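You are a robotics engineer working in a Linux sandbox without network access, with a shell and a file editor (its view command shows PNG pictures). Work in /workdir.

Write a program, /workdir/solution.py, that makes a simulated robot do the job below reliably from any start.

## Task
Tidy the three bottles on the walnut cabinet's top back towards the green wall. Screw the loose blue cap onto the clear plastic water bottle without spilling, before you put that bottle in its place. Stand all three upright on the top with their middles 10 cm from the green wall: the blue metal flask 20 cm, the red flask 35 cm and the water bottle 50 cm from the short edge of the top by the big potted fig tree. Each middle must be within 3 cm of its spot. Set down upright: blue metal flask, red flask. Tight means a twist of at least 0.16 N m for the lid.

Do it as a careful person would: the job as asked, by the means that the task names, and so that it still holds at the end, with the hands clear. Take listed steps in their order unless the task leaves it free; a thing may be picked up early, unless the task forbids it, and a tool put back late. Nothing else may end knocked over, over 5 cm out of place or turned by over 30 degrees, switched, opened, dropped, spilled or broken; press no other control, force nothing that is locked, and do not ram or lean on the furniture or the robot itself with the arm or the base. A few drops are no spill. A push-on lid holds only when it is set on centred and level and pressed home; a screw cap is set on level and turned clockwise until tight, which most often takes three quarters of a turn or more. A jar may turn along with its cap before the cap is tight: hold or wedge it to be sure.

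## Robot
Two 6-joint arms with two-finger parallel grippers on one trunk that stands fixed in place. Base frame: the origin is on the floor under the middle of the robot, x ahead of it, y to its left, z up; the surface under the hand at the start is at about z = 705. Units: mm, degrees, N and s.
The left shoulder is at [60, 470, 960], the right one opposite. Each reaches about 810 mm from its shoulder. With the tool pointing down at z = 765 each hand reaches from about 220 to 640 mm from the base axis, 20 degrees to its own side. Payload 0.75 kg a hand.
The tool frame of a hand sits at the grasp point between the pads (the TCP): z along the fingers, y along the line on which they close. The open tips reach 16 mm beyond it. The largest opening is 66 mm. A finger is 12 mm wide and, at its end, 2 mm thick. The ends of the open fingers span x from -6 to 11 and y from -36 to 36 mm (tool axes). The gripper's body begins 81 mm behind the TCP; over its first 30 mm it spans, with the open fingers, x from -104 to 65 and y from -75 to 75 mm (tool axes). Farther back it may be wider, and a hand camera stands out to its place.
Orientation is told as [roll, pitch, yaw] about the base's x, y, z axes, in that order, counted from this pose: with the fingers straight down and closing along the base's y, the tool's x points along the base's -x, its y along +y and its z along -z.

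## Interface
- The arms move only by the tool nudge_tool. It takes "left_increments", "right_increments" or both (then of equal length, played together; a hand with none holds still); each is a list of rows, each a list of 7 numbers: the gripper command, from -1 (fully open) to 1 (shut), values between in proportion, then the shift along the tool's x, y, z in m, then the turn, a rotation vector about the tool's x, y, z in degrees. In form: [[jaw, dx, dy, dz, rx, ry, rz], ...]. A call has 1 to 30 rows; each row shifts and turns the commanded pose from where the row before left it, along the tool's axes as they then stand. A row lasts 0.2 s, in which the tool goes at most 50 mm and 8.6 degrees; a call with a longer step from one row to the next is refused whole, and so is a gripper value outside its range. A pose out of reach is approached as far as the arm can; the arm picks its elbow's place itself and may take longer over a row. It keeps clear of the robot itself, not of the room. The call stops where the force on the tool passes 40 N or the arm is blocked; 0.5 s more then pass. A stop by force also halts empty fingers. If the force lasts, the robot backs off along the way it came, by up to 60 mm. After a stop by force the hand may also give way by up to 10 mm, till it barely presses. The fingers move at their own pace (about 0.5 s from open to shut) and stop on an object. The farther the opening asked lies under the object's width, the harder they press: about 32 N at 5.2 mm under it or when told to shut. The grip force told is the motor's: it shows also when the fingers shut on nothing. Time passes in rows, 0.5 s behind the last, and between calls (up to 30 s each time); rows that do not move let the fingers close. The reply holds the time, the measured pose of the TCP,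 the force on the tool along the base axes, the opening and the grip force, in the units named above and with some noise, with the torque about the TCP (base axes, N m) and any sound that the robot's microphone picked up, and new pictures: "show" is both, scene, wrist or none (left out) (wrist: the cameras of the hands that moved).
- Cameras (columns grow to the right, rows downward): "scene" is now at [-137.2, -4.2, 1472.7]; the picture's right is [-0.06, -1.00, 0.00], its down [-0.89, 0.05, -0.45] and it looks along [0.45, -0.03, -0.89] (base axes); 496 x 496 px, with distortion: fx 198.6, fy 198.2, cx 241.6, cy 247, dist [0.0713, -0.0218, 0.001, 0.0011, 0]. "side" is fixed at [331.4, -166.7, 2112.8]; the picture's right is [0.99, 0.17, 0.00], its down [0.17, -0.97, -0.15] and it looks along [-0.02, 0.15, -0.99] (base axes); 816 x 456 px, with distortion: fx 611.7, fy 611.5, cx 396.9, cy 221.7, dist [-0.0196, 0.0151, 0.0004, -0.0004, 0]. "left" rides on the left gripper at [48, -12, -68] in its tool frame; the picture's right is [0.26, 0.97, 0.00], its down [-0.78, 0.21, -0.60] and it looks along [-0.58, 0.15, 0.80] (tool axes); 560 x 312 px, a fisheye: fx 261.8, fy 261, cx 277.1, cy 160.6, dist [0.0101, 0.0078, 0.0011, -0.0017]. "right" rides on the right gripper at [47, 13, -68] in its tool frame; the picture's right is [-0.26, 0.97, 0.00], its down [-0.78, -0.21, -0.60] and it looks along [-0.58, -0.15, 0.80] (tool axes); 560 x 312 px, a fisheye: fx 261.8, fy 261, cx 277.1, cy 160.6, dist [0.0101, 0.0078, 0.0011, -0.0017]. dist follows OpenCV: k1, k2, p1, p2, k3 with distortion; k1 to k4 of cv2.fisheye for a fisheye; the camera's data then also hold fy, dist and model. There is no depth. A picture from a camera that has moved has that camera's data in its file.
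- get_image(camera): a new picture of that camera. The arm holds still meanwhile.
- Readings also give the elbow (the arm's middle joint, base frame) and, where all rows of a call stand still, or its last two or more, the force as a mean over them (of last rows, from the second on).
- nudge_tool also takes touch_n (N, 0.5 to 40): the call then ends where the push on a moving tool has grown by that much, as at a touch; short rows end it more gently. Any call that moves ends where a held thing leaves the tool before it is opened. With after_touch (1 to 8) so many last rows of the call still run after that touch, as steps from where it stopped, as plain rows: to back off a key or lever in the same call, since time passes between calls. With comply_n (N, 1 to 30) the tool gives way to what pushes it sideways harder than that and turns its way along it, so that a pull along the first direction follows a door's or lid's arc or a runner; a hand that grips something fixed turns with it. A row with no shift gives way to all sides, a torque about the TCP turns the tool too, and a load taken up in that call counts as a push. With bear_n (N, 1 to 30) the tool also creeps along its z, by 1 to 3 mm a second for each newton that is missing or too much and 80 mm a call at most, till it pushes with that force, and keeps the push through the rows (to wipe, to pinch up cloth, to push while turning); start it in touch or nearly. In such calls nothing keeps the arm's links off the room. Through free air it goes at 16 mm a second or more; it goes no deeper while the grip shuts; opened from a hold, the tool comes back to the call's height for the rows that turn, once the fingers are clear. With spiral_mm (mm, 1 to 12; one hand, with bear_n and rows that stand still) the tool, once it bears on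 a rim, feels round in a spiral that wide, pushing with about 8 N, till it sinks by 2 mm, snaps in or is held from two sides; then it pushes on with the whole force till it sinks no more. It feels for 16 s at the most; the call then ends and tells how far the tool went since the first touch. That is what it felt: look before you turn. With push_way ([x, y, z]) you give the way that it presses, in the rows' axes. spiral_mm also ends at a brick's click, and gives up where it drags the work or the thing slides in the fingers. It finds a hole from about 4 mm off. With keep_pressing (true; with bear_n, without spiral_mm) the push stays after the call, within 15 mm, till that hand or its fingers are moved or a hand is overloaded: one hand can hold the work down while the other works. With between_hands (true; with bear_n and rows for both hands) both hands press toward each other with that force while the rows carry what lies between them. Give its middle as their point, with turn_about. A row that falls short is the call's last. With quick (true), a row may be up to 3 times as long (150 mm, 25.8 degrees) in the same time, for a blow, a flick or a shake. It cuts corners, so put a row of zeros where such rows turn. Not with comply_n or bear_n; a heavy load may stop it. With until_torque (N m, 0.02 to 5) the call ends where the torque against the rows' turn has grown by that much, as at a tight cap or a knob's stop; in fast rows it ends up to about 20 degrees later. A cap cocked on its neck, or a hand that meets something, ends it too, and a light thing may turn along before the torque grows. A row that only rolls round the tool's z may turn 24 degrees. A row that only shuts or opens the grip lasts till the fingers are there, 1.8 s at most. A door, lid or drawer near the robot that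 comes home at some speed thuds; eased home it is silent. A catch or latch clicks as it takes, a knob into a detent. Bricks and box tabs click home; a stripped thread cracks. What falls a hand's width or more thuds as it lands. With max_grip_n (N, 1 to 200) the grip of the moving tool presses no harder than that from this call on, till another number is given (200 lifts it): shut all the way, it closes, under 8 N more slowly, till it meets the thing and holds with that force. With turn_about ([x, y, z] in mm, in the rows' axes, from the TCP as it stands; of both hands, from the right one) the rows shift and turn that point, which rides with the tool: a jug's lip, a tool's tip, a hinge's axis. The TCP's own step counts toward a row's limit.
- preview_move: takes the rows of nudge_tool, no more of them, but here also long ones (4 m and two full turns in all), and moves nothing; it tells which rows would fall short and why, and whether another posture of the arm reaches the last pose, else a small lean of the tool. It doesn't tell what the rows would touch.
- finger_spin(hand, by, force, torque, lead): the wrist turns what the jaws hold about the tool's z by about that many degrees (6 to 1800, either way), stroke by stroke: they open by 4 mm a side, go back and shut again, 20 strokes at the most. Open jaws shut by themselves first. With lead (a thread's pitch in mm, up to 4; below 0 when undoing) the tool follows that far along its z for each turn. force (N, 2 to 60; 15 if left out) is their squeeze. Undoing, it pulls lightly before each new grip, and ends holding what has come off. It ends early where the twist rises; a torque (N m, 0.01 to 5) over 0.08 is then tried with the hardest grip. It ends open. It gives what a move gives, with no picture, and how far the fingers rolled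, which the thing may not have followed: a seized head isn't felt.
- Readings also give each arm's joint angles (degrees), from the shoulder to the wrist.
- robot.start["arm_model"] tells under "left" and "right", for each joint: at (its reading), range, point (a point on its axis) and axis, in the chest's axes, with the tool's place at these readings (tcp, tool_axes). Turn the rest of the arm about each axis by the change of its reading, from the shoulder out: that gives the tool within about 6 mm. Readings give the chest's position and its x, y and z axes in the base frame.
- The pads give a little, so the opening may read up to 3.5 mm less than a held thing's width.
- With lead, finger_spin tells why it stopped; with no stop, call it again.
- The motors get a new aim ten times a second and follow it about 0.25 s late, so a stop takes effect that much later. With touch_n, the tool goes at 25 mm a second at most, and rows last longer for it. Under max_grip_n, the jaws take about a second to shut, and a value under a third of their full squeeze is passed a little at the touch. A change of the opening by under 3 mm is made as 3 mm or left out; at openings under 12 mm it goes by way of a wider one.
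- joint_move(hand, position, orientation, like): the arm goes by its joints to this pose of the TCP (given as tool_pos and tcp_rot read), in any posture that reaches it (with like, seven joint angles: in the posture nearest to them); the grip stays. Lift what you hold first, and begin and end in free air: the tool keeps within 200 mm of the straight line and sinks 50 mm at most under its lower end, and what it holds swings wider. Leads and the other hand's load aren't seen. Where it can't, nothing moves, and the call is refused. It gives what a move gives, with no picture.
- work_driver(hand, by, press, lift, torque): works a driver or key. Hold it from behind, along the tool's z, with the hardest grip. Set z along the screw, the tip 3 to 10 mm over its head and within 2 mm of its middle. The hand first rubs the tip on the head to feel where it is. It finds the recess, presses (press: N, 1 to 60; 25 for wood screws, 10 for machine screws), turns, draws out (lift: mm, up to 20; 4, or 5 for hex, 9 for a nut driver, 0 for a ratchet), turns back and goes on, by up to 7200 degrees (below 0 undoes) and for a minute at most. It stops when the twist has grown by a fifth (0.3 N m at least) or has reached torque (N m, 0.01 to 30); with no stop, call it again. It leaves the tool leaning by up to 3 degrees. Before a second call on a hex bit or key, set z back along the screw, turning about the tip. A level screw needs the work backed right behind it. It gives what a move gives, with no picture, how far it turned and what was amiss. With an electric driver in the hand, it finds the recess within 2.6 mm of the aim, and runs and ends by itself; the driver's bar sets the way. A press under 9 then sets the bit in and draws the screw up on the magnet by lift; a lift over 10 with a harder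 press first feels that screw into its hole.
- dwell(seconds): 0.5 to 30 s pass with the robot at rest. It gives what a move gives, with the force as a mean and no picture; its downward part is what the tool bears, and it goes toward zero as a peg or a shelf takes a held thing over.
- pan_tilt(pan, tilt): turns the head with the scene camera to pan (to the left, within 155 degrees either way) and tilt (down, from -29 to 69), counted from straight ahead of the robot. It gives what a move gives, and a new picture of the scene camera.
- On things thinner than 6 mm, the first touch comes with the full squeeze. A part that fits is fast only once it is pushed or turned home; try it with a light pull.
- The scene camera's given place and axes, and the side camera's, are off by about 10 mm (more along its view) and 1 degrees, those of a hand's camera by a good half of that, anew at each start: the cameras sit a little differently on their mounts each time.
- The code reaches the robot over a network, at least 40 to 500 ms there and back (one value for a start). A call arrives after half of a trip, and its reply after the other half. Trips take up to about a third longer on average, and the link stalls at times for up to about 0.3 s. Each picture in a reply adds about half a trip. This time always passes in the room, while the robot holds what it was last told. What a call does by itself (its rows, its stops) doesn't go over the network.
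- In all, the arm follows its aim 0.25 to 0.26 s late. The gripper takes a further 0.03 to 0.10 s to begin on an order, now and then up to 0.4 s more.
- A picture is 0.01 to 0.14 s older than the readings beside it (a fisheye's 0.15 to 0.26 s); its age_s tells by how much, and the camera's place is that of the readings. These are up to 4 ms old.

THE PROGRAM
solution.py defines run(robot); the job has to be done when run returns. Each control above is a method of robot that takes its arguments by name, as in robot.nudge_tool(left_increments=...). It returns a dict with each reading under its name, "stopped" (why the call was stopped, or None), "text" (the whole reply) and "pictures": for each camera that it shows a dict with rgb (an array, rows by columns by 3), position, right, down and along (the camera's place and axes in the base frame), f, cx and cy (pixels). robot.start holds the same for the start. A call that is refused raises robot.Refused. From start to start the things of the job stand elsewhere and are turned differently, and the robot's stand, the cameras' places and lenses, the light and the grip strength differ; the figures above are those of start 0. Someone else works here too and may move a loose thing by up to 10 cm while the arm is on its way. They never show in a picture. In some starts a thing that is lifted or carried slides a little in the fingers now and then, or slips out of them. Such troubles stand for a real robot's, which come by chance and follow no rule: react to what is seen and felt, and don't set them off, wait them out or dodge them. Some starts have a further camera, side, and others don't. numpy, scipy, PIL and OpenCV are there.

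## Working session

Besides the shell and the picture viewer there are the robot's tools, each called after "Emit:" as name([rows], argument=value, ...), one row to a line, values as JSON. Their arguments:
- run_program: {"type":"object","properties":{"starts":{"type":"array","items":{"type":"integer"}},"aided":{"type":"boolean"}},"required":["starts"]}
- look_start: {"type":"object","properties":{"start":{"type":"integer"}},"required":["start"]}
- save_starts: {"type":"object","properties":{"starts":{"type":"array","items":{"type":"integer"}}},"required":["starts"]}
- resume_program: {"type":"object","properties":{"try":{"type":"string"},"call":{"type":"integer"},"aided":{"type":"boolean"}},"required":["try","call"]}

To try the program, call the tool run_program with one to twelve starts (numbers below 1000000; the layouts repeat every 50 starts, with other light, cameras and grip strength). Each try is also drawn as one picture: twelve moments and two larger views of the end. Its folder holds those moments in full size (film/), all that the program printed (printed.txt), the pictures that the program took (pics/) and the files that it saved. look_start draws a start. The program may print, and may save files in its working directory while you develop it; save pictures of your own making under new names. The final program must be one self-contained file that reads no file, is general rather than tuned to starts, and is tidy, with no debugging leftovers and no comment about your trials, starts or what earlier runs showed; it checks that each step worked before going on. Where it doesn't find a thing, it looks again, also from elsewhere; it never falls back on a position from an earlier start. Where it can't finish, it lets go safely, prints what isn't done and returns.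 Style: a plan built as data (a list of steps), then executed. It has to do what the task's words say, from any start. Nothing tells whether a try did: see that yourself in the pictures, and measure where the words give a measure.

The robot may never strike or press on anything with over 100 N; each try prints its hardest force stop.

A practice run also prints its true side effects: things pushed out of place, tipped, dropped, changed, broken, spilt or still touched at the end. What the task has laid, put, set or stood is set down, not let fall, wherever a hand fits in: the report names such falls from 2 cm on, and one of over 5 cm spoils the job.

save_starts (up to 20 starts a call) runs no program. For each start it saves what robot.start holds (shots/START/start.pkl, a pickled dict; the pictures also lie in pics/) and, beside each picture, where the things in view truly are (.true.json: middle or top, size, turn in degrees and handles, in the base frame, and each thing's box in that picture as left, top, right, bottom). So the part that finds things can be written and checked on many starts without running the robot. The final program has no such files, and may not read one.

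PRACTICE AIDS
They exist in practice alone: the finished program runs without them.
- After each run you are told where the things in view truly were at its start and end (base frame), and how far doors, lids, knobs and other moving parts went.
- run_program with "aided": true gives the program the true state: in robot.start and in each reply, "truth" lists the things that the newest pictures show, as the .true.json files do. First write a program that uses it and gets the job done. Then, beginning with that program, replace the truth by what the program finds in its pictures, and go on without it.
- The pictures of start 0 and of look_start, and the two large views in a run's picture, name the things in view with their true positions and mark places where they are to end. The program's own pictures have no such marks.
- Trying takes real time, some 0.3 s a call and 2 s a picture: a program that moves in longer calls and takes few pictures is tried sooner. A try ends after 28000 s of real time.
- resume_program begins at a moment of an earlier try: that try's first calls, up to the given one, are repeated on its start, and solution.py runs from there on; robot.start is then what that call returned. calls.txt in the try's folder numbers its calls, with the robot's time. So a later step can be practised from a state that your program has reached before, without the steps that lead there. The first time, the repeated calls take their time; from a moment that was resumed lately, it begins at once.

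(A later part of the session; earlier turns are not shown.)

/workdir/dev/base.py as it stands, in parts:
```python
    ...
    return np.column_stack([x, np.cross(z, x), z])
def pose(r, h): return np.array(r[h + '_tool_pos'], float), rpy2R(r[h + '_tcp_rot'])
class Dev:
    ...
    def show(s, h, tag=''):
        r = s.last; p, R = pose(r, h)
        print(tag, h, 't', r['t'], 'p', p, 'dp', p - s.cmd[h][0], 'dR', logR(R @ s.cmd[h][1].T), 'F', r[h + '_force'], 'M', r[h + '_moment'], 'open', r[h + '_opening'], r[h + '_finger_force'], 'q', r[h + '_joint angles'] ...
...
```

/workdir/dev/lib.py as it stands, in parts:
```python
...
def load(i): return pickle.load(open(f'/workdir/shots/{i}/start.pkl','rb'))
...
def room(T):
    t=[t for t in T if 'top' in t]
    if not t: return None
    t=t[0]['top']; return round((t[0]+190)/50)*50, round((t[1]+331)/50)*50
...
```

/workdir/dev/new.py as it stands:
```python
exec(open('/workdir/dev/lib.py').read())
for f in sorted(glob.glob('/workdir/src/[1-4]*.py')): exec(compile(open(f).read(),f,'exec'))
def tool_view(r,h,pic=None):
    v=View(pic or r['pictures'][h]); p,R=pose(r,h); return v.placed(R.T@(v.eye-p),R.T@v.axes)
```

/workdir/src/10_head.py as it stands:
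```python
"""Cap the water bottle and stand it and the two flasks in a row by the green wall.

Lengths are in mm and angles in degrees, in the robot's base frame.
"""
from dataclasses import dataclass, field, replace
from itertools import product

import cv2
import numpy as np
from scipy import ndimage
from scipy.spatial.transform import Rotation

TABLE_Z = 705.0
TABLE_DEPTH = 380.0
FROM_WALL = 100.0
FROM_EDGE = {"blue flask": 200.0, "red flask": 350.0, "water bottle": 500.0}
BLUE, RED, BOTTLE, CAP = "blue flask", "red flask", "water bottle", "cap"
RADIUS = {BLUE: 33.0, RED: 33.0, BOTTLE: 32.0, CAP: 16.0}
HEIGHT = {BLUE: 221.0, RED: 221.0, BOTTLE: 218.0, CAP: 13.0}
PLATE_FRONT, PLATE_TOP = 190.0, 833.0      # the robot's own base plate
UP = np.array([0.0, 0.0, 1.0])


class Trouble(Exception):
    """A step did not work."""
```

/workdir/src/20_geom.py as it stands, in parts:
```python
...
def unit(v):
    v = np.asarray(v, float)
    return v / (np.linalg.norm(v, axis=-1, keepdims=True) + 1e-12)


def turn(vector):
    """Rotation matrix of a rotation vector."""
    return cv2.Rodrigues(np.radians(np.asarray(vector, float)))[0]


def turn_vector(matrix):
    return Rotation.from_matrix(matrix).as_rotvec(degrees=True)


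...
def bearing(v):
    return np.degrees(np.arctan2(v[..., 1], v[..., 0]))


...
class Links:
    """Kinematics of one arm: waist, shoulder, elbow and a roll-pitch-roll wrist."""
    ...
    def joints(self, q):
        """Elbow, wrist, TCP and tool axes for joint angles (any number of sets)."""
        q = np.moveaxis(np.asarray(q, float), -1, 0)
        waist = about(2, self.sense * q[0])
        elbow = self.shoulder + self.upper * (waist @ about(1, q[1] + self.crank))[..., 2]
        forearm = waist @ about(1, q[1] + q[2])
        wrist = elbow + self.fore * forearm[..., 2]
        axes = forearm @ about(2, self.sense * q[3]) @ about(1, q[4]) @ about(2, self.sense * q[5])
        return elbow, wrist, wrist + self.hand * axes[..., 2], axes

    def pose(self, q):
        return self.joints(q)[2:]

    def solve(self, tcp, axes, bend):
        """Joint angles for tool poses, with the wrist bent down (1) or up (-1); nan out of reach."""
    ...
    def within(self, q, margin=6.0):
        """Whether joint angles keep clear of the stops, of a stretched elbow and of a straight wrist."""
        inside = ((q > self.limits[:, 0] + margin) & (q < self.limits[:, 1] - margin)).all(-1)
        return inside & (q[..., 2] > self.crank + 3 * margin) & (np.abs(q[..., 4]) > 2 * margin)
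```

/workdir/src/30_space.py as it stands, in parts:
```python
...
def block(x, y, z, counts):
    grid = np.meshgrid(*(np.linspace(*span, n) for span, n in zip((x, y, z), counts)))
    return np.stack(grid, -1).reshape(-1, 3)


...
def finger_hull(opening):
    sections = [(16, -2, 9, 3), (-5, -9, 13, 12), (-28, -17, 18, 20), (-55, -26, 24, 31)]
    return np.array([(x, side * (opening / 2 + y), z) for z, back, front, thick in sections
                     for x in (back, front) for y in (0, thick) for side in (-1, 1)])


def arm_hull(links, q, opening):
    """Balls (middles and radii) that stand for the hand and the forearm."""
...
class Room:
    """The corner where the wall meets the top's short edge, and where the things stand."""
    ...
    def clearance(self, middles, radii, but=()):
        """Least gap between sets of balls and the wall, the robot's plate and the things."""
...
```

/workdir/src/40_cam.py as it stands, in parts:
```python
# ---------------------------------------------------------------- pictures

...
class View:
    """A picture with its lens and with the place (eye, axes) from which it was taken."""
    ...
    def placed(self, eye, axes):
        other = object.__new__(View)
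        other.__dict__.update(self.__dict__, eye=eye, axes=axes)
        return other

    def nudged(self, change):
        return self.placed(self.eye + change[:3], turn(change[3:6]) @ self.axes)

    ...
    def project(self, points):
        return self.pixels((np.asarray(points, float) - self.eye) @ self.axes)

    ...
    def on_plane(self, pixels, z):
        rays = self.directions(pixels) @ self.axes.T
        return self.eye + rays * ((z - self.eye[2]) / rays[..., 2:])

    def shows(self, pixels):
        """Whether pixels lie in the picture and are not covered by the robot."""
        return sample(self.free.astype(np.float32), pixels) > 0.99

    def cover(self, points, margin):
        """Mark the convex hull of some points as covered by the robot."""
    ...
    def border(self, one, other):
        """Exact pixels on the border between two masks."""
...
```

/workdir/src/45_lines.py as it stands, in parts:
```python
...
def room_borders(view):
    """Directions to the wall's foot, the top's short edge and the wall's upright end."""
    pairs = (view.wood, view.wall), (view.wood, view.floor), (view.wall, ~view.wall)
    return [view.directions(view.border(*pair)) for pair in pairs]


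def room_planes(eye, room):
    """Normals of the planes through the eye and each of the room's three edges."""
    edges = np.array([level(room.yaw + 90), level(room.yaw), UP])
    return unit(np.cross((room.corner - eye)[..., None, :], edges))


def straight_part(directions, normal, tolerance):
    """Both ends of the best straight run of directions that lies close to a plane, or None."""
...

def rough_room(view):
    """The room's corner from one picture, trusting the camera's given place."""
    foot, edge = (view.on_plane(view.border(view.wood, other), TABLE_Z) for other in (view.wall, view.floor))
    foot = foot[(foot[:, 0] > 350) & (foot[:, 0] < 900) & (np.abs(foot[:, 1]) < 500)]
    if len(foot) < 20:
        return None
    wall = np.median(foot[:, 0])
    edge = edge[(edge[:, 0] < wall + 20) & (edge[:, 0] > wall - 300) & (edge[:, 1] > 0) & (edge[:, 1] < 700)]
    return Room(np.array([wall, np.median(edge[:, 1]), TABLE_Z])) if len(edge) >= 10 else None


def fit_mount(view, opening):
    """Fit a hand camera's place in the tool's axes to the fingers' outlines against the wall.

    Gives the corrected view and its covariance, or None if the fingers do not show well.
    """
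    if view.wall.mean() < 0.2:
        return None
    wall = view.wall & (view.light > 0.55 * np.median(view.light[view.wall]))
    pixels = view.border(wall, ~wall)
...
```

```bash
cd /workdir; cat > dev/design.py <<'E'
exec(open('/workdir/dev/new.py').read())
np.set_printoptions(precision=2)
s=load(0); g=np.random.default_rng(0)
ROOMS=[Room(np.array([550,400,705.])),Room(np.array([650,350,705.])),Room(np.array([600,450,705.])),Room(np.array([600,300,705.]))]
K={h:Links(s,h) for h in ('left','right')}; V={h:tool_view(s,h) for h in K}
for h in V:
    F=finger_hull(66)
    for sd in (-1,1): V[h].cover(np.vstack([F[F[:,1]*sd>0]]),6)
    yy,xx=np.mgrid[:312,:560]; V[h].free&=np.hypot(xx-277,yy-160)<280
def cam(h,q,x):
    o=0 if h=='left' else 12
    p,R=K[h].pose(q+x[o:o+6]); return p+R@(V[h].eye+x[o+6:o+9]),R@turn(x[o+9:o+12])@V[h].axes
def info(h,q,rm):
    e,A=cam(h,q,np.zeros(28)); v=V[h].placed(e,A); t=np.linspace(0,1,60)[:,None]; obs=[]
    for k,d in enumerate(([0,-900,0],[-330,0,0],[0,0,500])):
        P=rm.corner+t*d; ok=v.shows(v.project(P))
        if ok.sum()<3: continue
        D=unit(P[ok]-e)@A
        if np.degrees(np.arccos(D[0]@D[-1]))>12: obs+=[(k,D[0]),(k,D[-1])]
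    if not obs: return np.zeros((28,28))
    def res(x):
        e,A=cam(h,q,x); N=room_planes(e,Room(rm.corner+x[24:27],x[27])); return np.degrees([N[k]@A@d for k,d in obs])/.15
    J=np.stack([(res(d)-res(0*d))/1e-3 for d in 1e-3*np.eye(28)],1); return J.T@J
prior=np.diag(1/np.r_[[1.5,1.5,1.5,3,3,3,.5,.5,.5,.2,.2,.2]*2,30,30,2,1]**2)
def work():
    W=[('left',K['left'].solve(at(p,885),aim(bearing(at(p,0)-K['left'].shoulder),55),1)) for p in ((300,270),(340,50),(500,200),(500,0))]
    W+=[('left',K['left'].solve(at((430,-130),865),aim(a,5),-1)) for a in (-40,-75)]
    W+=[('right',K['right'].solve(at(p,z),aim(a,90),1)) for p,z,a in (((300,-200),724,30),((430,-130),930,40),((430,-130),930,140),((330,-60),910,60))]
    W+=[('right',K['right'].solve(at((500,-100),910),aim(40,65),1))]
    G=[]
    for h,q in W:
        o=0 if h=='left' else 12
        def f(x): p,R=K[h].pose(q+x[o:o+6]); return np.r_[(p-x[24:27])/2,turn_vector(R@K[h].pose(q)[1].T)/.3]
        G.append(np.stack([(f(d)-f(0*d))/1e-3 for d in 1e-3*np.eye(28)],1))
    return np.array(G)
G=work(); GG=G.reshape(-1,28)
pool=[]
for h,sg in (('left',1),('right',-1)):
    n=0
    while n<500:
        p=np.array([g.uniform(220,450),g.uniform(-20,380) if sg>0 else g.uniform(-330,120),g.uniform(1000,1150)]).round(-1)
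        a=(g.integers(-9,13)*10,g.integers(4,11)*10,g.integers(-9,10)*10); q=K[h].solve(p,aim(*a),1)
        if not K[h].within(q,12) or abs(q[3])>60 or abs(q[5])>130: continue
        m,r=arm_hull(K[h],q,66)
        if (m[:,2]-r).min()<990 or ROOMS[0].clearance(m,r)<50: continue
        pool.append((h,p,a,q,[info(h,q,rm) for rm in ROOMS])); n+=1
H=[prior.copy() for _ in ROOMS]; chosen=[]
cost=lambda Hs: np.mean([np.einsum('ij,ji',GG,np.linalg.solve(h,GG.T)) for h in Hs])/len(GG)
for it in range(16):
    side=('left','right')[it%2]
    c=[cost([a+b for a,b in zip(H,P[4])]) if P[0]==side else 1e9 for P in pool]; j=int(np.argmin(c)); P=pool.pop(j); H=[a+b for a,b in zip(H,P[4])]; chosen.append(P)
    print(it,P[0],P[1],[int(v) for v in P[2]],P[3].round(),'cost %.2f'%np.sqrt(c[j]))
C=np.linalg.inv(H[1])
for g_ in G: print(np.sqrt(np.diag(g_@C@g_.T))*[2,2,2,.3,.3,.3])
E
python3 dev/design.py
```

```text
0 left [ 380.  220. 1040.] [110, 90, 90] [38.  9. 82. -0. 89. 58.] cost 7.48
1 right [ 300.   40. 1140.] [90, 50, 70] [58. 20. 56. 21. 70. 37.] cost 3.88
2 left [ 270.  200. 1060.] [-30, 40, -30] [ 68. -27. 130. -44.  43.  92.] cost 2.70
3 right [ 350. -290. 1140.] [100, 40, 50] [  5.  -8.  97.  50.  94. -43.] cost 1.60
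4 left [ 240.  370. 1090.] [-40, 70, -30] [ 24. -42. 121.   6.  81.  14.] cost 1.27
5 right [ 430. -260. 1060.] [50, 80, -50] [ 28.   6.  82.   4.  82. -72.] cost 1.09
6 left [ 430.  310. 1120.] [-50, 60, -90] [15. -8. 93. 18. 71. 53.] cost 0.94
7 right [ 220.  -30. 1070.] [-20, 50, -80] [ 85.  26.  60. -39. 103.  19.] cost 0.87
8 left [ 370.   60. 1060.] [20, 60, 60] [ 64.  29.  54. -30.  93.  21.] cost 0.76
9 right [ 230.   10. 1050.] [90, 60, -20] [ 66.  11.  82.  14.  59. -48.] cost 0.71
10 left [ 350.  350. 1020.] [-10, 80, 80] [ 24. -14. 114.  -3.  71. -65.] cost 0.65
11 right [ 230. -270. 1050.] [30, 40, -90] [ 73. -45. 142. -43.  51. -29.] cost 0.64
12 left [ 390.  240. 1080.] [70, 40, 60] [ 53.  22.  70. -44. 114.  54.] cost 0.60
13 right [ 310. -190. 1050.] [-60, 40, -90] [ 67.  18.  81. -41. 111.  33.] cost 0.58
14 left [ 280.  370. 1100.] [20, 40, 90] [ 63. -36. 128. -50.  84.  -3.] cost 0.55
15 right [ 310.   90. 1130.] [60, 40, 90] [ 68.  21.  61.  -8.  48. 101.] cost 0.54
[1.2  0.85 1.08 0.12 0.14 0.23]
[1.37 0.79 1.24 0.11 0.14 0.22]
[1.21 0.55 1.25 0.13 0.13 0.22]
[1.42 0.52 1.46 0.12 0.14 0.22]
[1.79 0.8  1.64 0.18 0.18 0.17]
[1.83 0.67 1.63 0.11 0.24 0.15]
[0.98 1.14 1.09 0.07 0.06 0.24]
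[0.94 1.1  1.03 0.08 0.08 0.23]
[0.94 1.1  1.03 0.08 0.08 0.23]
[0.88 1.15 1.02 0.08 0.07 0.23]
[0.94 1.07 1.06 0.1  0.1  0.21]
```

```bash
cd /workdir/src; cat > 50_arm.py <<'E'
# ---------------------------------------------------------------- one arm

class Arm:
    """Moves one arm by its true joint angles, making up for reading errors, friction and load."""

    FULL_OPENING = 66.0
    STIFFNESS = np.array([0.75, 4.6, 4.0, 0.18, 0.65, 0.18])        # N m per degree
    CLOSE_ENOUGH = np.array([0.04, 0.05, 0.06, 0.15, 0.12, 0.3])

    def __init__(self, robot, side):
        self.robot, self.side = robot, side
        self.links = Links(robot.start, side)
        self.offsets = np.zeros(6)          # true joint angles less the read ones
        self.mount = None                   # the camera's eye and axes in the tool's axes
        self.load = 0.0                     # weight in the hand, N
        self.jaw = -1.0
        # How far a joint's command leads the joint while it turns down (first row) or up (second row).
        self.lead = np.array([[-0.2, -1.3, -0.4, -0.15, -0.2, -0.2], [0.2, 0.7, 0.4, 0.15, 0.2, 0.2]])
        self.note(robot.start)
        self.command = self.read_pose

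    def note(self, reply):
        self.reply = reply
        axes = Rotation.from_euler("xyz", self.reading("tcp_rot"), degrees=True).as_matrix() * [-1, 1, -1]
        self.read_pose = self.reading("tool_pos"), axes
        coarse = self.reading("joint angles")[Links.JOINTS]
        fine = self.links.solve(*self.read_pose, np.copysign(1, coarse[4]))
        self.read_q = fine if np.abs(fine - coarse).max() < 0.6 else coarse

    def reading(self, name):
        return np.array(self.reply[f"{self.side}_{name}"], float)

    @property
    def q(self):
        return self.read_q + self.offsets

    @property
    def tcp(self):
        return self.links.pose(self.q)[0]

    @property
    def axes(self):
        return self.links.pose(self.q)[1]

    @property
    def opening(self):
        return float(self.reading("opening"))

    def hull(self):
        return arm_hull(self.links, self.q, self.opening)

    def camera(self):
        """True eye and axes of the hand camera."""
        return self.tcp + self.axes @ self.mount[0], self.axes @ self.mount[1]

    def send(self, rows, show="none", **options):
        """Play rows of nudge_tool; gives why they were stopped, if they were."""
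        for first in range(0, len(rows), 30):
            part = [[self.jaw, *map(float, row)] for row in rows[first:first + 30]]
            shown = {"show": show} if first + 30 >= len(rows) and show != "none" else {}
            self.note(self.robot.nudge_tool(**{f"{self.side}_increments": part}, **shown, **options))
            if self.reply["stopped"]:
                self.command = self.read_pose
                return self.reply["stopped"]
            for row in rows[first:first + 30]:
                tcp, axes = self.command
                self.command = tcp + axes @ row[:3] * 1000, axes @ turn(row[3:])
        return None

    def rows_to(self, commands):
        """Rows that take the commanded pose through the given joint commands."""
        rows, (tcp, axes) = [], self.command
        for next_tcp, next_axes in zip(*self.links.pose(commands)):
            spin = turn_vector(axes.T @ next_axes)
            count = int(max(np.linalg.norm(next_tcp - tcp) / 48, np.linalg.norm(spin) / 8.4)) + 1
            for k in range(count):
                shift = (axes @ turn(spin * k / count)).T @ (next_tcp - tcp) / count
                rows.append(np.r_[shift / 1000, spin / count])
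            tcp, axes = next_tcp, next_axes
        return rows

    def sag(self, q):
        """How far the joints' commands have to lead to bear the load."""
        rise = self.links.pose(q[..., None, :] + 0.01 * np.eye(6))[0][..., 2] - self.links.pose(q)[0][..., 2:]
        return self.load * rise / 1000 / np.radians(0.01) / self.STIFFNESS

    def follow(self, path, step=40.0, learn=True, show="none"):
        """Go through true joint angles, at most `step` mm a row, and come to rest without strain."""
        path = np.vstack([self.q, path])
        still = np.abs(path - path[0]).max(0) < self.CLOSE_ENOUGH
        path[:, still] = path[0, still]
        fine = np.linspace(path[:-1], path[1:], 8, endpoint=False, axis=1).reshape(-1, 6)
        fine = np.vstack([fine, path[-1]])
        tcp, axes = self.links.pose(fine)
        spins = np.linalg.norm(turn_vector(np.swapaxes(axes[:-1], 1, 2) @ axes[1:]), axis=1)
        effort = np.max([np.linalg.norm(np.diff(tcp, axis=0), axis=1) / step, spins / min(7.5, step / 2),
                         np.abs(np.diff(fine, axis=0)).max(1) / 10], 0)
        rows = np.r_[0, np.cumsum(effort + 1e-6)]
        marks = np.linspace(0, rows[-1], int(rows[-1]) + 2)
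        points = np.stack([np.interp(marks, rows, column) for column in fine.T], 1)
        way = np.sign(np.diff(points, axis=0))
        way = np.vstack([way[:1], way, way[-1:], np.zeros(6)])
        points = np.vstack([points, points[-1], points[-1]])
        leads = self.lead.mean(0) + way * np.diff(self.lead, axis=0) / 2
        stopped = self.send(self.rows_to(points - self.offsets + leads + self.sag(points)), show)
        if stopped:
            raise Trouble(f"the {self.side} arm was stopped: {stopped}")
        if learn:
            short = np.clip(path[-1] - self.q, -1, 1)
            for joint in np.nonzero(way[-2])[0]:
                self.lead[int(way[-2, joint] > 0), joint] += 0.7 * short[joint]

    def reach(self, tcp, axes):
        q = self.links.solve(np.asarray(tcp, float), axes, np.sign(self.q[4]))
        if np.isnan(q).any():
            raise Trouble(f"a pose is out of the {self.side} arm's reach")
        return q

    def line(self, tcp, axes):
        """Joint angles along a straight way from the present pose."""
        shares = np.linspace(0, 1, int(np.linalg.norm(tcp - self.tcp) / 15) + 2)[1:]
        spin = turn_vector(axes @ self.axes.T)
        return self.reach(self.tcp + shares[:, None] * (tcp - self.tcp),
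                          np.array([turn(share * spin) @ self.axes for share in shares]))

    def glide(self, tcp, axes, step=15.0, within=None):
        """Go straight to a pose; with `within`, correct until the TCP is that near."""
        for _ in range(6 if within else 1):
            self.follow(self.line(tcp, axes), step)
            if within and np.linalg.norm(self.tcp - tcp) < within:
                break

    def grip(self, opening, **options):
        """Open to a width, or shut with 0."""
        self.jaw = float(1 - 2 * opening / self.FULL_OPENING)
        self.send([np.zeros(6)] * 4, **options)

    def picture(self):
        """A new picture of the hand camera, placed in the tool's axes as the robot tells it."""
        if self.side not in (self.reply.get("pictures") or {}):
            self.send([np.zeros(6)], "wrist")
        view, (tcp, axes) = View(self.reply["pictures"][self.side]), self.read_pose
        return view.placed(axes.T @ (view.eye - tcp), axes.T @ view.axes)

    def cover_fingers(self, view):
        """Mark the fingers and the lens's dark corners in a picture placed in the tool's axes."""
        fingers = finger_hull(self.opening)
        for side in (-1, 1):
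            view.cover(fingers[fingers[:, 1] * side > 0], 4)
        rows, columns = np.indices(view.free.shape)
        view.free = view.free & (np.hypot(columns - view.centre[0], rows - view.centre[1]) < 1.08 * view.focal[0])
        return view

    def view(self):
        """A new picture of the hand camera, at its true place in the room."""
        return self.cover_fingers(self.picture().placed(*self.mount)).placed(*self.camera())


E
cat > 55_cal.py <<'E'
# ---------------------------------------------------------------- calibration

# Poses (TCP; heading, pitch, roll) that show the room's edges over a wide range of joint angles.
SIGHTING_POSES = {
    "left": [((240, 370, 1090), (-40, 70, -30)), ((430, 310, 1120), (-50, 60, -90)),
             ((270, 200, 1060), (-30, 40, -30)), ((370, 60, 1060), (20, 60, 60)),
             ((390, 240, 1080), (70, 40, 60)), ((380, 220, 1040), (110, 90, 90)),
             ((280, 370, 1100), (20, 40, 90)), ((350, 350, 1020), (-10, 80, 80))],
    "right": [((350, -290, 1140), (100, 40, 50)), ((430, -260, 1060), (50, 80, -50)),
              ((230, 10, 1050), (90, 60, -20)), ((300, 40, 1140), (90, 50, 70)),
              ((310, 90, 1130), (60, 40, 90)), ((220, -30, 1070), (-20, 50, -80)),
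              ((310, -190, 1050), (-60, 40, -90)), ((230, -270, 1050), (30, 40, -90))]}


def edge_errors(eye, axes, room, ends, lines):
    """Angles by which seen ends of the room's edges miss their planes, in tenths of a degree."""
    normals = room_planes(eye, room)[..., np.arange(len(lines)), lines, :]
    return 10 * np.degrees(np.einsum("nij,nej,ni->ne", axes, ends, normals)).ravel()


def calibrate(arms, sightings, covariances, room):
    """Fit the joints' reading errors, the camera mounts and the room's corner to the sightings.

    A sighting is (arm, read joint angles, room_borders). Gives the room and the edges that fit, per arm.
    """
    spread = np.array([1.5, 1.5, 1.5, 3, 3, 3])
    whiten = [np.linalg.cholesky(np.linalg.inv(covariances[arm])).T / 2 for arm in arms]

    def room_of(x):
        return Room(room.corner + x[:3], x[3])

    def share(x, arm):
        return x[4 + 12 * arms.index(arm):][:12]

    def mount(x, arm):
        return arm.mount[0] + share(x, arm)[6:9], turn(share(x, arm)[9:]) @ arm.mount[1]

    def cameras(x, arm, read_q):
        tcp, axes = arm.links.pose(read_q + share(x, arm)[:6])
        return tcp + axes @ mount(x, arm)[0], axes @ mount(x, arm)[1]

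    def residuals(x):
        priors = [x[:4] / [50, 50, 2, 1]]
        for arm, white in zip(arms, whiten):
            priors += [share(x, arm)[:6] / spread, white @ share(x, arm)[6:]]
        return np.concatenate(priors + [edge_errors(*cameras(x, arm, read_q), room_of(x), ends, lines)
                                        for arm, (read_q, ends, lines) in found.items()])

    x = np.zeros(28)
    for tolerance in (11, 3, 1):
        found = {}
        for arm, read_q, borders in sightings:
            eye, axes = cameras(x, arm, read_q)
            for line, normal in enumerate(room_planes(eye, room_of(x)) @ axes):
                ends = straight_part(borders[line], normal, tolerance)
                if ends is not None:
                    found.setdefault(arm, []).append((read_q, ends, line))
        found = {arm: [np.array(column) for column in zip(*rows)] for arm, rows in found.items()}
        x, errors, _ = fit(residuals, x, 28, 1.5, 25)
    good = {arm: int((np.abs(edge_errors(*cameras(x, arm, read_q), room_of(x), ends, lines)) < 4).sum() // 2)
            for arm, (read_q, ends, lines) in found.items()}
    for arm in arms:
        arm.offsets, arm.mount = share(x, arm)[:6], mount(x, arm)
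    return room_of(x), good


def place_by_edges(view, room):
    """Correct the head camera's given place so that the room's edges fall where they are seen."""
    borders, change = room_borders(view), np.zeros(6)
    for tolerance in (5, 1.5):
        guess = view.nudged(change)
        parts = [straight_part(*pair, tolerance) for pair in zip(borders, room_planes(guess.eye, room) @ guess.axes)]
        lines = [line for line in range(3) if parts[line] is not None]
        if not lines:
            break

        def residuals(x):
            moved = view.nudged(x)
            eyes, axes = np.array([moved.eye] * len(lines)), np.array([moved.axes] * len(lines))
            return np.r_[x[:3] / 10, x[3:], edge_errors(eyes, axes, room, np.array([parts[k] for k in lines]), lines)]

        change = fit(residuals, change, 6, 3.0)[0]
    return view.nudged(change)


E
python3 - <<'E'
import pickle,numpy as np
np.set_printoptions(precision=0,suppress=True)
for h in ('left','right'):
    A=np.array([np.r_[s[h+'_tool_pos'],s[h+'_tcp_rot'],s[h+'_joint angles']] for s in (pickle.load(open(f'/workdir/shots/{i}/start.pkl','rb')) for i in range(40))])
    print(h,A.min(0),A.max(0),sep='\n')
A=np.array([np.r_[s['head pan, tilt'],s['pictures']['scene']['position']] for s in (pickle.load(open(f'/workdir/shots/{i}/start.pkl','rb')) for i in range(40))]);print(A.min(0),A.max(0))
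E
```

```text
left
[ 263.   65. 1022.    0.    0.   -0.   29.   -3.    0.   54.   -0.   87.
   29.]
[ 398.  287. 1151.    1.    1.    0.   61.   30.    0.   86.    0.  108.
   61.]
right
[ 266. -266. 1023.   -1.    0.    0.   34.   -5.    0.   33.   -0.   86.
   34.]
[ 398.  -27. 1134.   -0.    1.    0.   62.   42.    0.   92.    0.  108.
   62.]
[  -7.   43. -141.   -8. 1470.] [  23.   65. -113.   32. 1502.]
```

```bash
cd /workdir; cut -c1-170 runs/007_start4/printed.txt | sed -n 1,34p; python3 - <<'E'
import pickle
L=pickle.load(open('/workdir/runs/007_start4/log.pkl','rb'))
for n,k,r in L:
    if n=='joint_move': print(k); print(r['text'][:300]); break
E
```

```text
arrive t 2.2 cmd-meas [-0.15  0.79 -0.06 -0.01 -0.02 -0.25] lag [-1.4  0.1  5.5]
dwell t 4.8 cmd-meas [-0.12  0.66  0.03 -0.01 -0.18 -0.22] lag [-1.3 -0.1  5. ]
dwell t 7.5 cmd-meas [-0.12  0.62  0.03 -0.01 -0.16 -0.22] lag [-1.2  0.   4.8]
dwell t 10.1 cmd-meas [-0.11  0.57  0.08 -0.01 -0.25 -0.21] lag [-1.2 -0.1  4.6]
joint 0 2 cmd-meas [ 0.33  0.55  0.05 -0.01 -0.2   0.03]
joint 0 0 cmd-meas [-0.13  0.61 -0.08 -0.01 -0.03  0.07]
joint 1 2 cmd-meas [-0.06  0.72 -0.11 -0.07  0.09  0.15]
joint 1 0 cmd-meas [-0.06 -1.3   0.   -0.06 -0.21  0.15]
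joint 2 2 cmd-meas [-0.02 -1.24  0.44 -0.03 -0.01  0.18]
joint 2 0 cmd-meas [-0.06 -1.19 -0.21 -0.17 -0.1   0.06]
joint 3 2 cmd-meas [ 0.   -1.07 -0.26 -0.01  0.1  -0.08]
joint 3 0 cmd-meas [ 0.05 -1.08 -0.16 -0.38  0.03  0.21]
joint 4 2 cmd-meas [ 0.14 -1.1  -0.08 -0.02  0.07  0.24]
joint 4 0 cmd-meas [ 0.12 -1.01 -0.06 -0.17 -0.23  0.25]
joint 5 2 cmd-meas [ 0.09 -1.    0.02 -0.01 -0.22  0.29]
joint 5 0 cmd-meas [ 0.11 -1.05  0.19 -0.08 -0.34 -0.17]
jm 0.9 t 30.4 cmd-meas [ 0.15 -0.25  0.01 -0.09 -0.16  0.07] lag [ 0.3 -0.9 -1.8]
   F [3.6, 3.3, 6.2]
  still t 31.4 cmd-meas [ 0.14 -0.21 -0.16 -0.09 -0.03  0.06] lag [ 0.  -1.1 -2.4]
   F [3.0, 3.2, 5.6]
jm 0.8 t 32.2 cmd-meas [-0.14 -0.06 -0.67 -0.09  0.14 -0.22] lag [-2.8 -1.1 -3.9]
   F [-6.8, -6.6, 1.1]
  still t 33.3 cmd-meas [-0.11 -0.08 -0.67 -0.09  0.15 -0.19] lag [-2.6 -1.2 -4. ]
   F [-7.1, -6.6, -0.4]
jm 0.8 t 34.1 cmd-meas [ 0.05 -0.09 -0.93 -0.08  0.22 -0.04] lag [-2.3 -2.7 -5.4]
   F [-12.1, -13.4, -4.7]
  still t 35.1 cmd-meas [ 0.05 -0.14 -0.82 -0.08  0.16 -0.03] lag [-2.1 -2.5 -5.2]
   F [-10.6, -11.8, -4.2]
jm 0.8 t 35.9 cmd-meas [ 0.08 -0.18 -0.78 -0.08  0.06  0.  ] lag [-2.  -2.8 -5.3]
   F [-9.7, -10.9, -2.1]
  still t 37.0 cmd-meas [ 0.09 -0.23 -0.69 -0.08  0.02  0.  ] lag [-1.8 -2.6 -5.2]
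   F [-9.4, -10.1, -1.6]
jm 0.8 t 37.8 cmd-meas [ 0.09 -0.67 -1.12 -0.07  0.49  0.  ] lag [ -1.8  -2.7 -10.7]
   F [-7.2, -9.6, -7.1]
{'hand': 'right', 'position': [340.0, -150.0, 970.0], 'orientation': [0.0, 0.0, 50.0]}
t: 30.4
left_tool_pos: [323.3, 145.4, 1024.2]
left_tcp_rot: [0.5, 0.5, 0.0]
left_force: [0.1, 0.2, -0.5]
left_moment: [0.0, -0.04, 0.0]
left_opening: 66.0
left_finger_force: 0.1
left_joint angles: [50.9, 12.1, 0.0, 81.2, 0.1, 87.5, 50.9]
left_elbow: [136.1, 375.9, 1241.1]
right_tool_pos: [340.3, -15
```

```bash
cd /workdir/src; cat > 70_job.py <<'E'
# ---------------------------------------------------------------- moving about and looking

REST_POSES = {"left": ((270, 350, 1090), (-55, 60, 0)), "right": ((270, -350, 1090), (55, 60, 0))}


class Workplace:
    """Both arms and what is known about the room."""

    def __init__(self, robot):
        self.robot = robot
        self.left, self.right = self.arms = [Arm(robot, side) for side in ("left", "right")]
        self.room = None
        self.head = None        # correction of the head camera's given place

    def other(self, arm):
        return self.right if arm is self.left else self.left

    def gap(self, arm, q, but=(), opening=None, room=None):
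        """Least clearance of an arm at sets of joint angles, to the room and the other arm."""
        middles, radii = arm_hull(arm.links, q, arm.opening if opening is None else opening)
        idle, idle_radii = self.other(arm).hull()
        to_idle = cdist(middles.reshape(-1, 3), idle) - np.maximum(idle_radii, 10)
        to_idle = (to_idle.min(1).reshape(middles.shape[:-1]) - radii).min(-1)
        return np.minimum((room or self.room).clearance(middles, radii, but), to_idle)

    def rest_q(self, arm):
        tcp, angles = REST_POSES[arm.side]
        return arm.links.solve(np.array(tcp, float), aim(*angles), 1)

    def travel(self, arm, goal):
        """Take an arm through free air to joint angles, by the shortest of some ways that keeps clear."""
        start, rest = arm.q, self.rest_q(arm)
        needed = min(25.0, *(self.gap(arm, np.array([start, goal])) - 4))
        raised = np.array([0, -1.0, 0, 0, 0, 0])
        for vias, lift in product(([], [rest]), (0, 6, 12, 20)):
            path = np.array([start, start + lift * raised, *vias, goal + lift * raised, goal])
            if self.gap(arm, np.linspace(path[:-1], path[1:], 16)).min() >= needed:
                return arm.follow(path[1:], learn=False)
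        raise Trouble(f"there is no free way for the {arm.side} arm")

    def rest(self, arm):
        self.travel(arm, self.rest_q(arm))

    def head_view(self):
        view = View(self.robot.get_image(camera="scene")["pictures"]["scene"]).nudged(self.head)
        view.cover(block((-200, PLATE_FRONT), (-550, 550), (PLATE_TOP, PLATE_TOP), (2, 12, 1)), 1)
        return view

    def find_room(self):
        """Draw the arms back and find the wall and the short edge with the head camera."""
        for arm in self.arms:
            arm.grip(Arm.FULL_OPENING)
            arm.follow(self.rest_q(arm), learn=False)
        for pan, tilt in ((0, 48), (15, 55), (-10, 40)):
            view = View(self.robot.pan_tilt(pan=pan, tilt=tilt)["pictures"]["scene"])
            self.room = rough_room(view)
            if self.room:
                return view
        raise Trouble("the wall and the top's short edge were not found")

    def find_mount(self, arm):
        """Find where the hand camera sits, from the fingers in front of the wall."""
        inward = -1 if arm is self.left else 1
        for distance, heading, pitch in ((240, 30, 50), (210, 45, 40), (260, 20, 35)):
            tcp = at((self.room.corner[0] - distance, -inward * 150), 1100)
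            self.travel(arm, arm.reach(tcp, aim(inward * heading, pitch)))
            fitted = fit_mount(arm.picture(), arm.opening)
            if fitted:
                arm.mount = fitted[0].eye, fitted[0].axes
                return fitted[1]
        raise Trouble(f"the {arm.side} fingers were not found in their camera")

    def calibrate(self):
        """Learn where the hands and the cameras truly are, relative to the wall and the top."""
        head_view = self.find_room()
        sightings, covariances = [], {}
        for arm in self.arms:
            covariances[arm] = self.find_mount(arm)
            for tcp, angles in SIGHTING_POSES[arm.side]:
                q = arm.reach(tcp, aim(*angles))
                if self.gap(arm, q) > 25:
                    self.travel(arm, q)
                    sightings.append((arm, arm.read_q, room_borders(arm.view())))
            self.rest(arm)
        self.room, good = calibrate(self.arms, sightings, covariances, self.room)
        print('DEV', self.room.corner, self.room.yaw, good.values(), [a.offsets for a in self.arms])
        if min(good.get(arm, 0) for arm in self.arms) < 8:
            raise Trouble("the hand cameras did not see enough of the room's edges")
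        self.head = place_by_edges(head_view, self.room)


E
sed -i 's/^from scipy.spatial.transform import Rotation/from scipy.spatial.distance import cdist\nfrom scipy.spatial.transform import Rotation/' 10_head.py
python3 - <<'E'
import re
p='/workdir/src/55_cal.py'; s=open(p).read()
s=s.replace('''    """Correct the head camera's given place so that the room's edges fall where they are seen."""''','''    """The change of the head camera's given place that makes the room's edges fall where they are seen."""''').replace("    return view.nudged(change)\n","    return change\n")
open(p,'w').write(s)
p='/workdir/src/45_lines.py'; s=open(p).read()
a=s.index("def rough_room"); b=s.index("def fit_mount")
s=s[:a]+'''def commonest(values, width):
    """The middle of the densest band of values."""
    near = np.abs(values[:, None] - values) < width
    return np.median(values[near[near.sum(1).argmax()]])


def rough_room(view):
    """The room's corner from one picture, trusting the camera's given place; None if it does not show."""
    foot, edge = (view.on_plane(view.border(view.wood, other), TABLE_Z) for other in (view.wall, view.floor))
    foot = foot[(foot[:, 0] > 350) & (foot[:, 0] < 900) & (np.abs(foot[:, 1]) < 500)]
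    if len(foot) < 30:
        return None
    wall = commonest(foot[:, 0], 15)
    edge = edge[(edge[:, 0] < wall) & (edge[:, 0] > wall - 300) & (edge[:, 1] > foot[:, 1].max() - 120)]
    return Room(np.array([wall, commonest(edge[:, 1], 10), TABLE_Z])) if len(edge) >= 15 else None


'''+s[b:]
open(p,'w').write(s)
E
cat > /workdir/dev/log.py <<'E'
import pickle, time, os, sys
np.set_printoptions(precision=1, suppress=True, linewidth=200)
class Logged:
    def __init__(s, robot): s._r = robot; s.start = robot.start; s.Refused = robot.Refused; s.log = [('start', {}, dict(robot.start))]
    def __getattr__(s, name):
        def call(**k):
            r = getattr(s._r, name)(**k); s.log.append((name, k, dict(r))); return r
        return call
    def save(s): pickle.dump(s.log, open('log.pkl', 'wb'))
def extra(r): return [l for l in r['text'].split('\n') if not l.startswith(('left_', 'right_', 'chest', 'head', 't:'))]
E
cat > /workdir/mk.sh <<'E'
#!/bin/bash
cd /workdir; if [ -z "$1" ]; then cat src/*.py > solution.py; else cat src/*.py dev/log.py "$@" > solution.py; fi
E
cat > /workdir/dev/x1.py <<'E'
def run(robot):
    robot = Logged(robot); w = Workplace(robot)
    try:
        t=time.process_time(); w.calibrate(); print('cpu', time.process_time()-t, 't', w.right.reply['t'], 'head', w.head, len(robot.log))
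        views = [w.head_view()] + [a.view() for a in w.arms]
        pickle.dump(dict(room=(w.room.corner, w.room.yaw), head=w.head, arms=[(a.offsets, a.mount, a.q, a.opening) for a in w.arms]), open('state.pkl', 'wb'))
        for a in w.arms: print(a.side, a.q - w.rest_q(a), a.lead)
    finally:
        robot.save()
E
cd /workdir; ./mk.sh dev/x1.py
```

```text
(no output)
```

Emit:
run_program(starts=[0])

```text
start 0: the program ran to its end; ended at 88 s after 46 calls; force stops 0; side effects: none; picture: runs/012_start0/film.png
truly, at the start (base frame, mm): vacuum flask middle [388.0, 123.0, 806.0], turned 4.0 degrees; narrow walnut top top [410.0, 69.0, 705.0], turned -90.0 degrees; vacuum flask middle [342.0, -34.0, 806.0], turned 63.0 degrees; water bottle middle [340.0, -124.0, 811.0], turned -90.0 degrees; flask cap middle [388.0, 123.0, 906.0], turned 4.0 degrees; flask cap middle [342.0, -34.0, 906.0], turned 63.0 degrees; lid middle [300.0, -222.0, 711.0], turned -90.0 degrees; dark cloth middle [404.0, -503.0, 721.0], its own corners [[384.0, -483.0, 706.0], [333.0, -540.0, 721.0], [461.0, -610.0, 706.0], [463.0, -463.0, 706.0]], 37% lying open
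truly, at the end (base frame, mm): vacuum flask middle [388.0, 123.0, 806.0], turned 4.0 degrees; narrow walnut top top [410.0, 69.0, 705.0], turned -90.0 degrees; vacuum flask middle [342.0, -34.0, 806.0], turned 63.0 degrees; water bottle middle [340.0, -124.0, 811.0], turned -90.0 degrees; flask cap middle [388.0, 123.0, 906.0], turned 4.0 degrees; flask cap middle [342.0, -34.0, 906.0], turned 63.0 degrees; lid middle [300.0, -222.0, 711.0], turned -90.0 degrees; dark cloth middle [404.0, -503.0, 721.0], its own corners [[384.0, -483.0, 706.0], [333.0, -540.0, 721.0], [461.0, -610.0, 706.0], [463.0, -463.0, 706.0]], 37% lying open
DEV [605.5 404.8 704.7] 0.2792834109961857 dict_values([22, 21]) [array([-0.3, -0.2,  0.1, -0.6, -1.1,  0.3]), array([-0.6, -0.3, -0.2,  2.7, -1.8,  0.8])]
cpu 1.225863274 t 86.1 head [ 2.4 -2.9  0.7  0.3  0.4  0.5] 44
left [-1.5 -1.1  0.4  0.5 -0.7 -0.7] [[-0.2 -1.3 -0.4 -0.1 -0.2 -0.2]
 [ 0.2  0.7  0.4  0.1  0.2  0.2]]
right [-0.9 -0.5  0.1  3.  -1.9  0.5] [[-0.2 -1.3 -0.4 -0.1 -0.2 -0.2]
 [ 0.2  0.7  0.4  0.1  0.2  0.2]]
```

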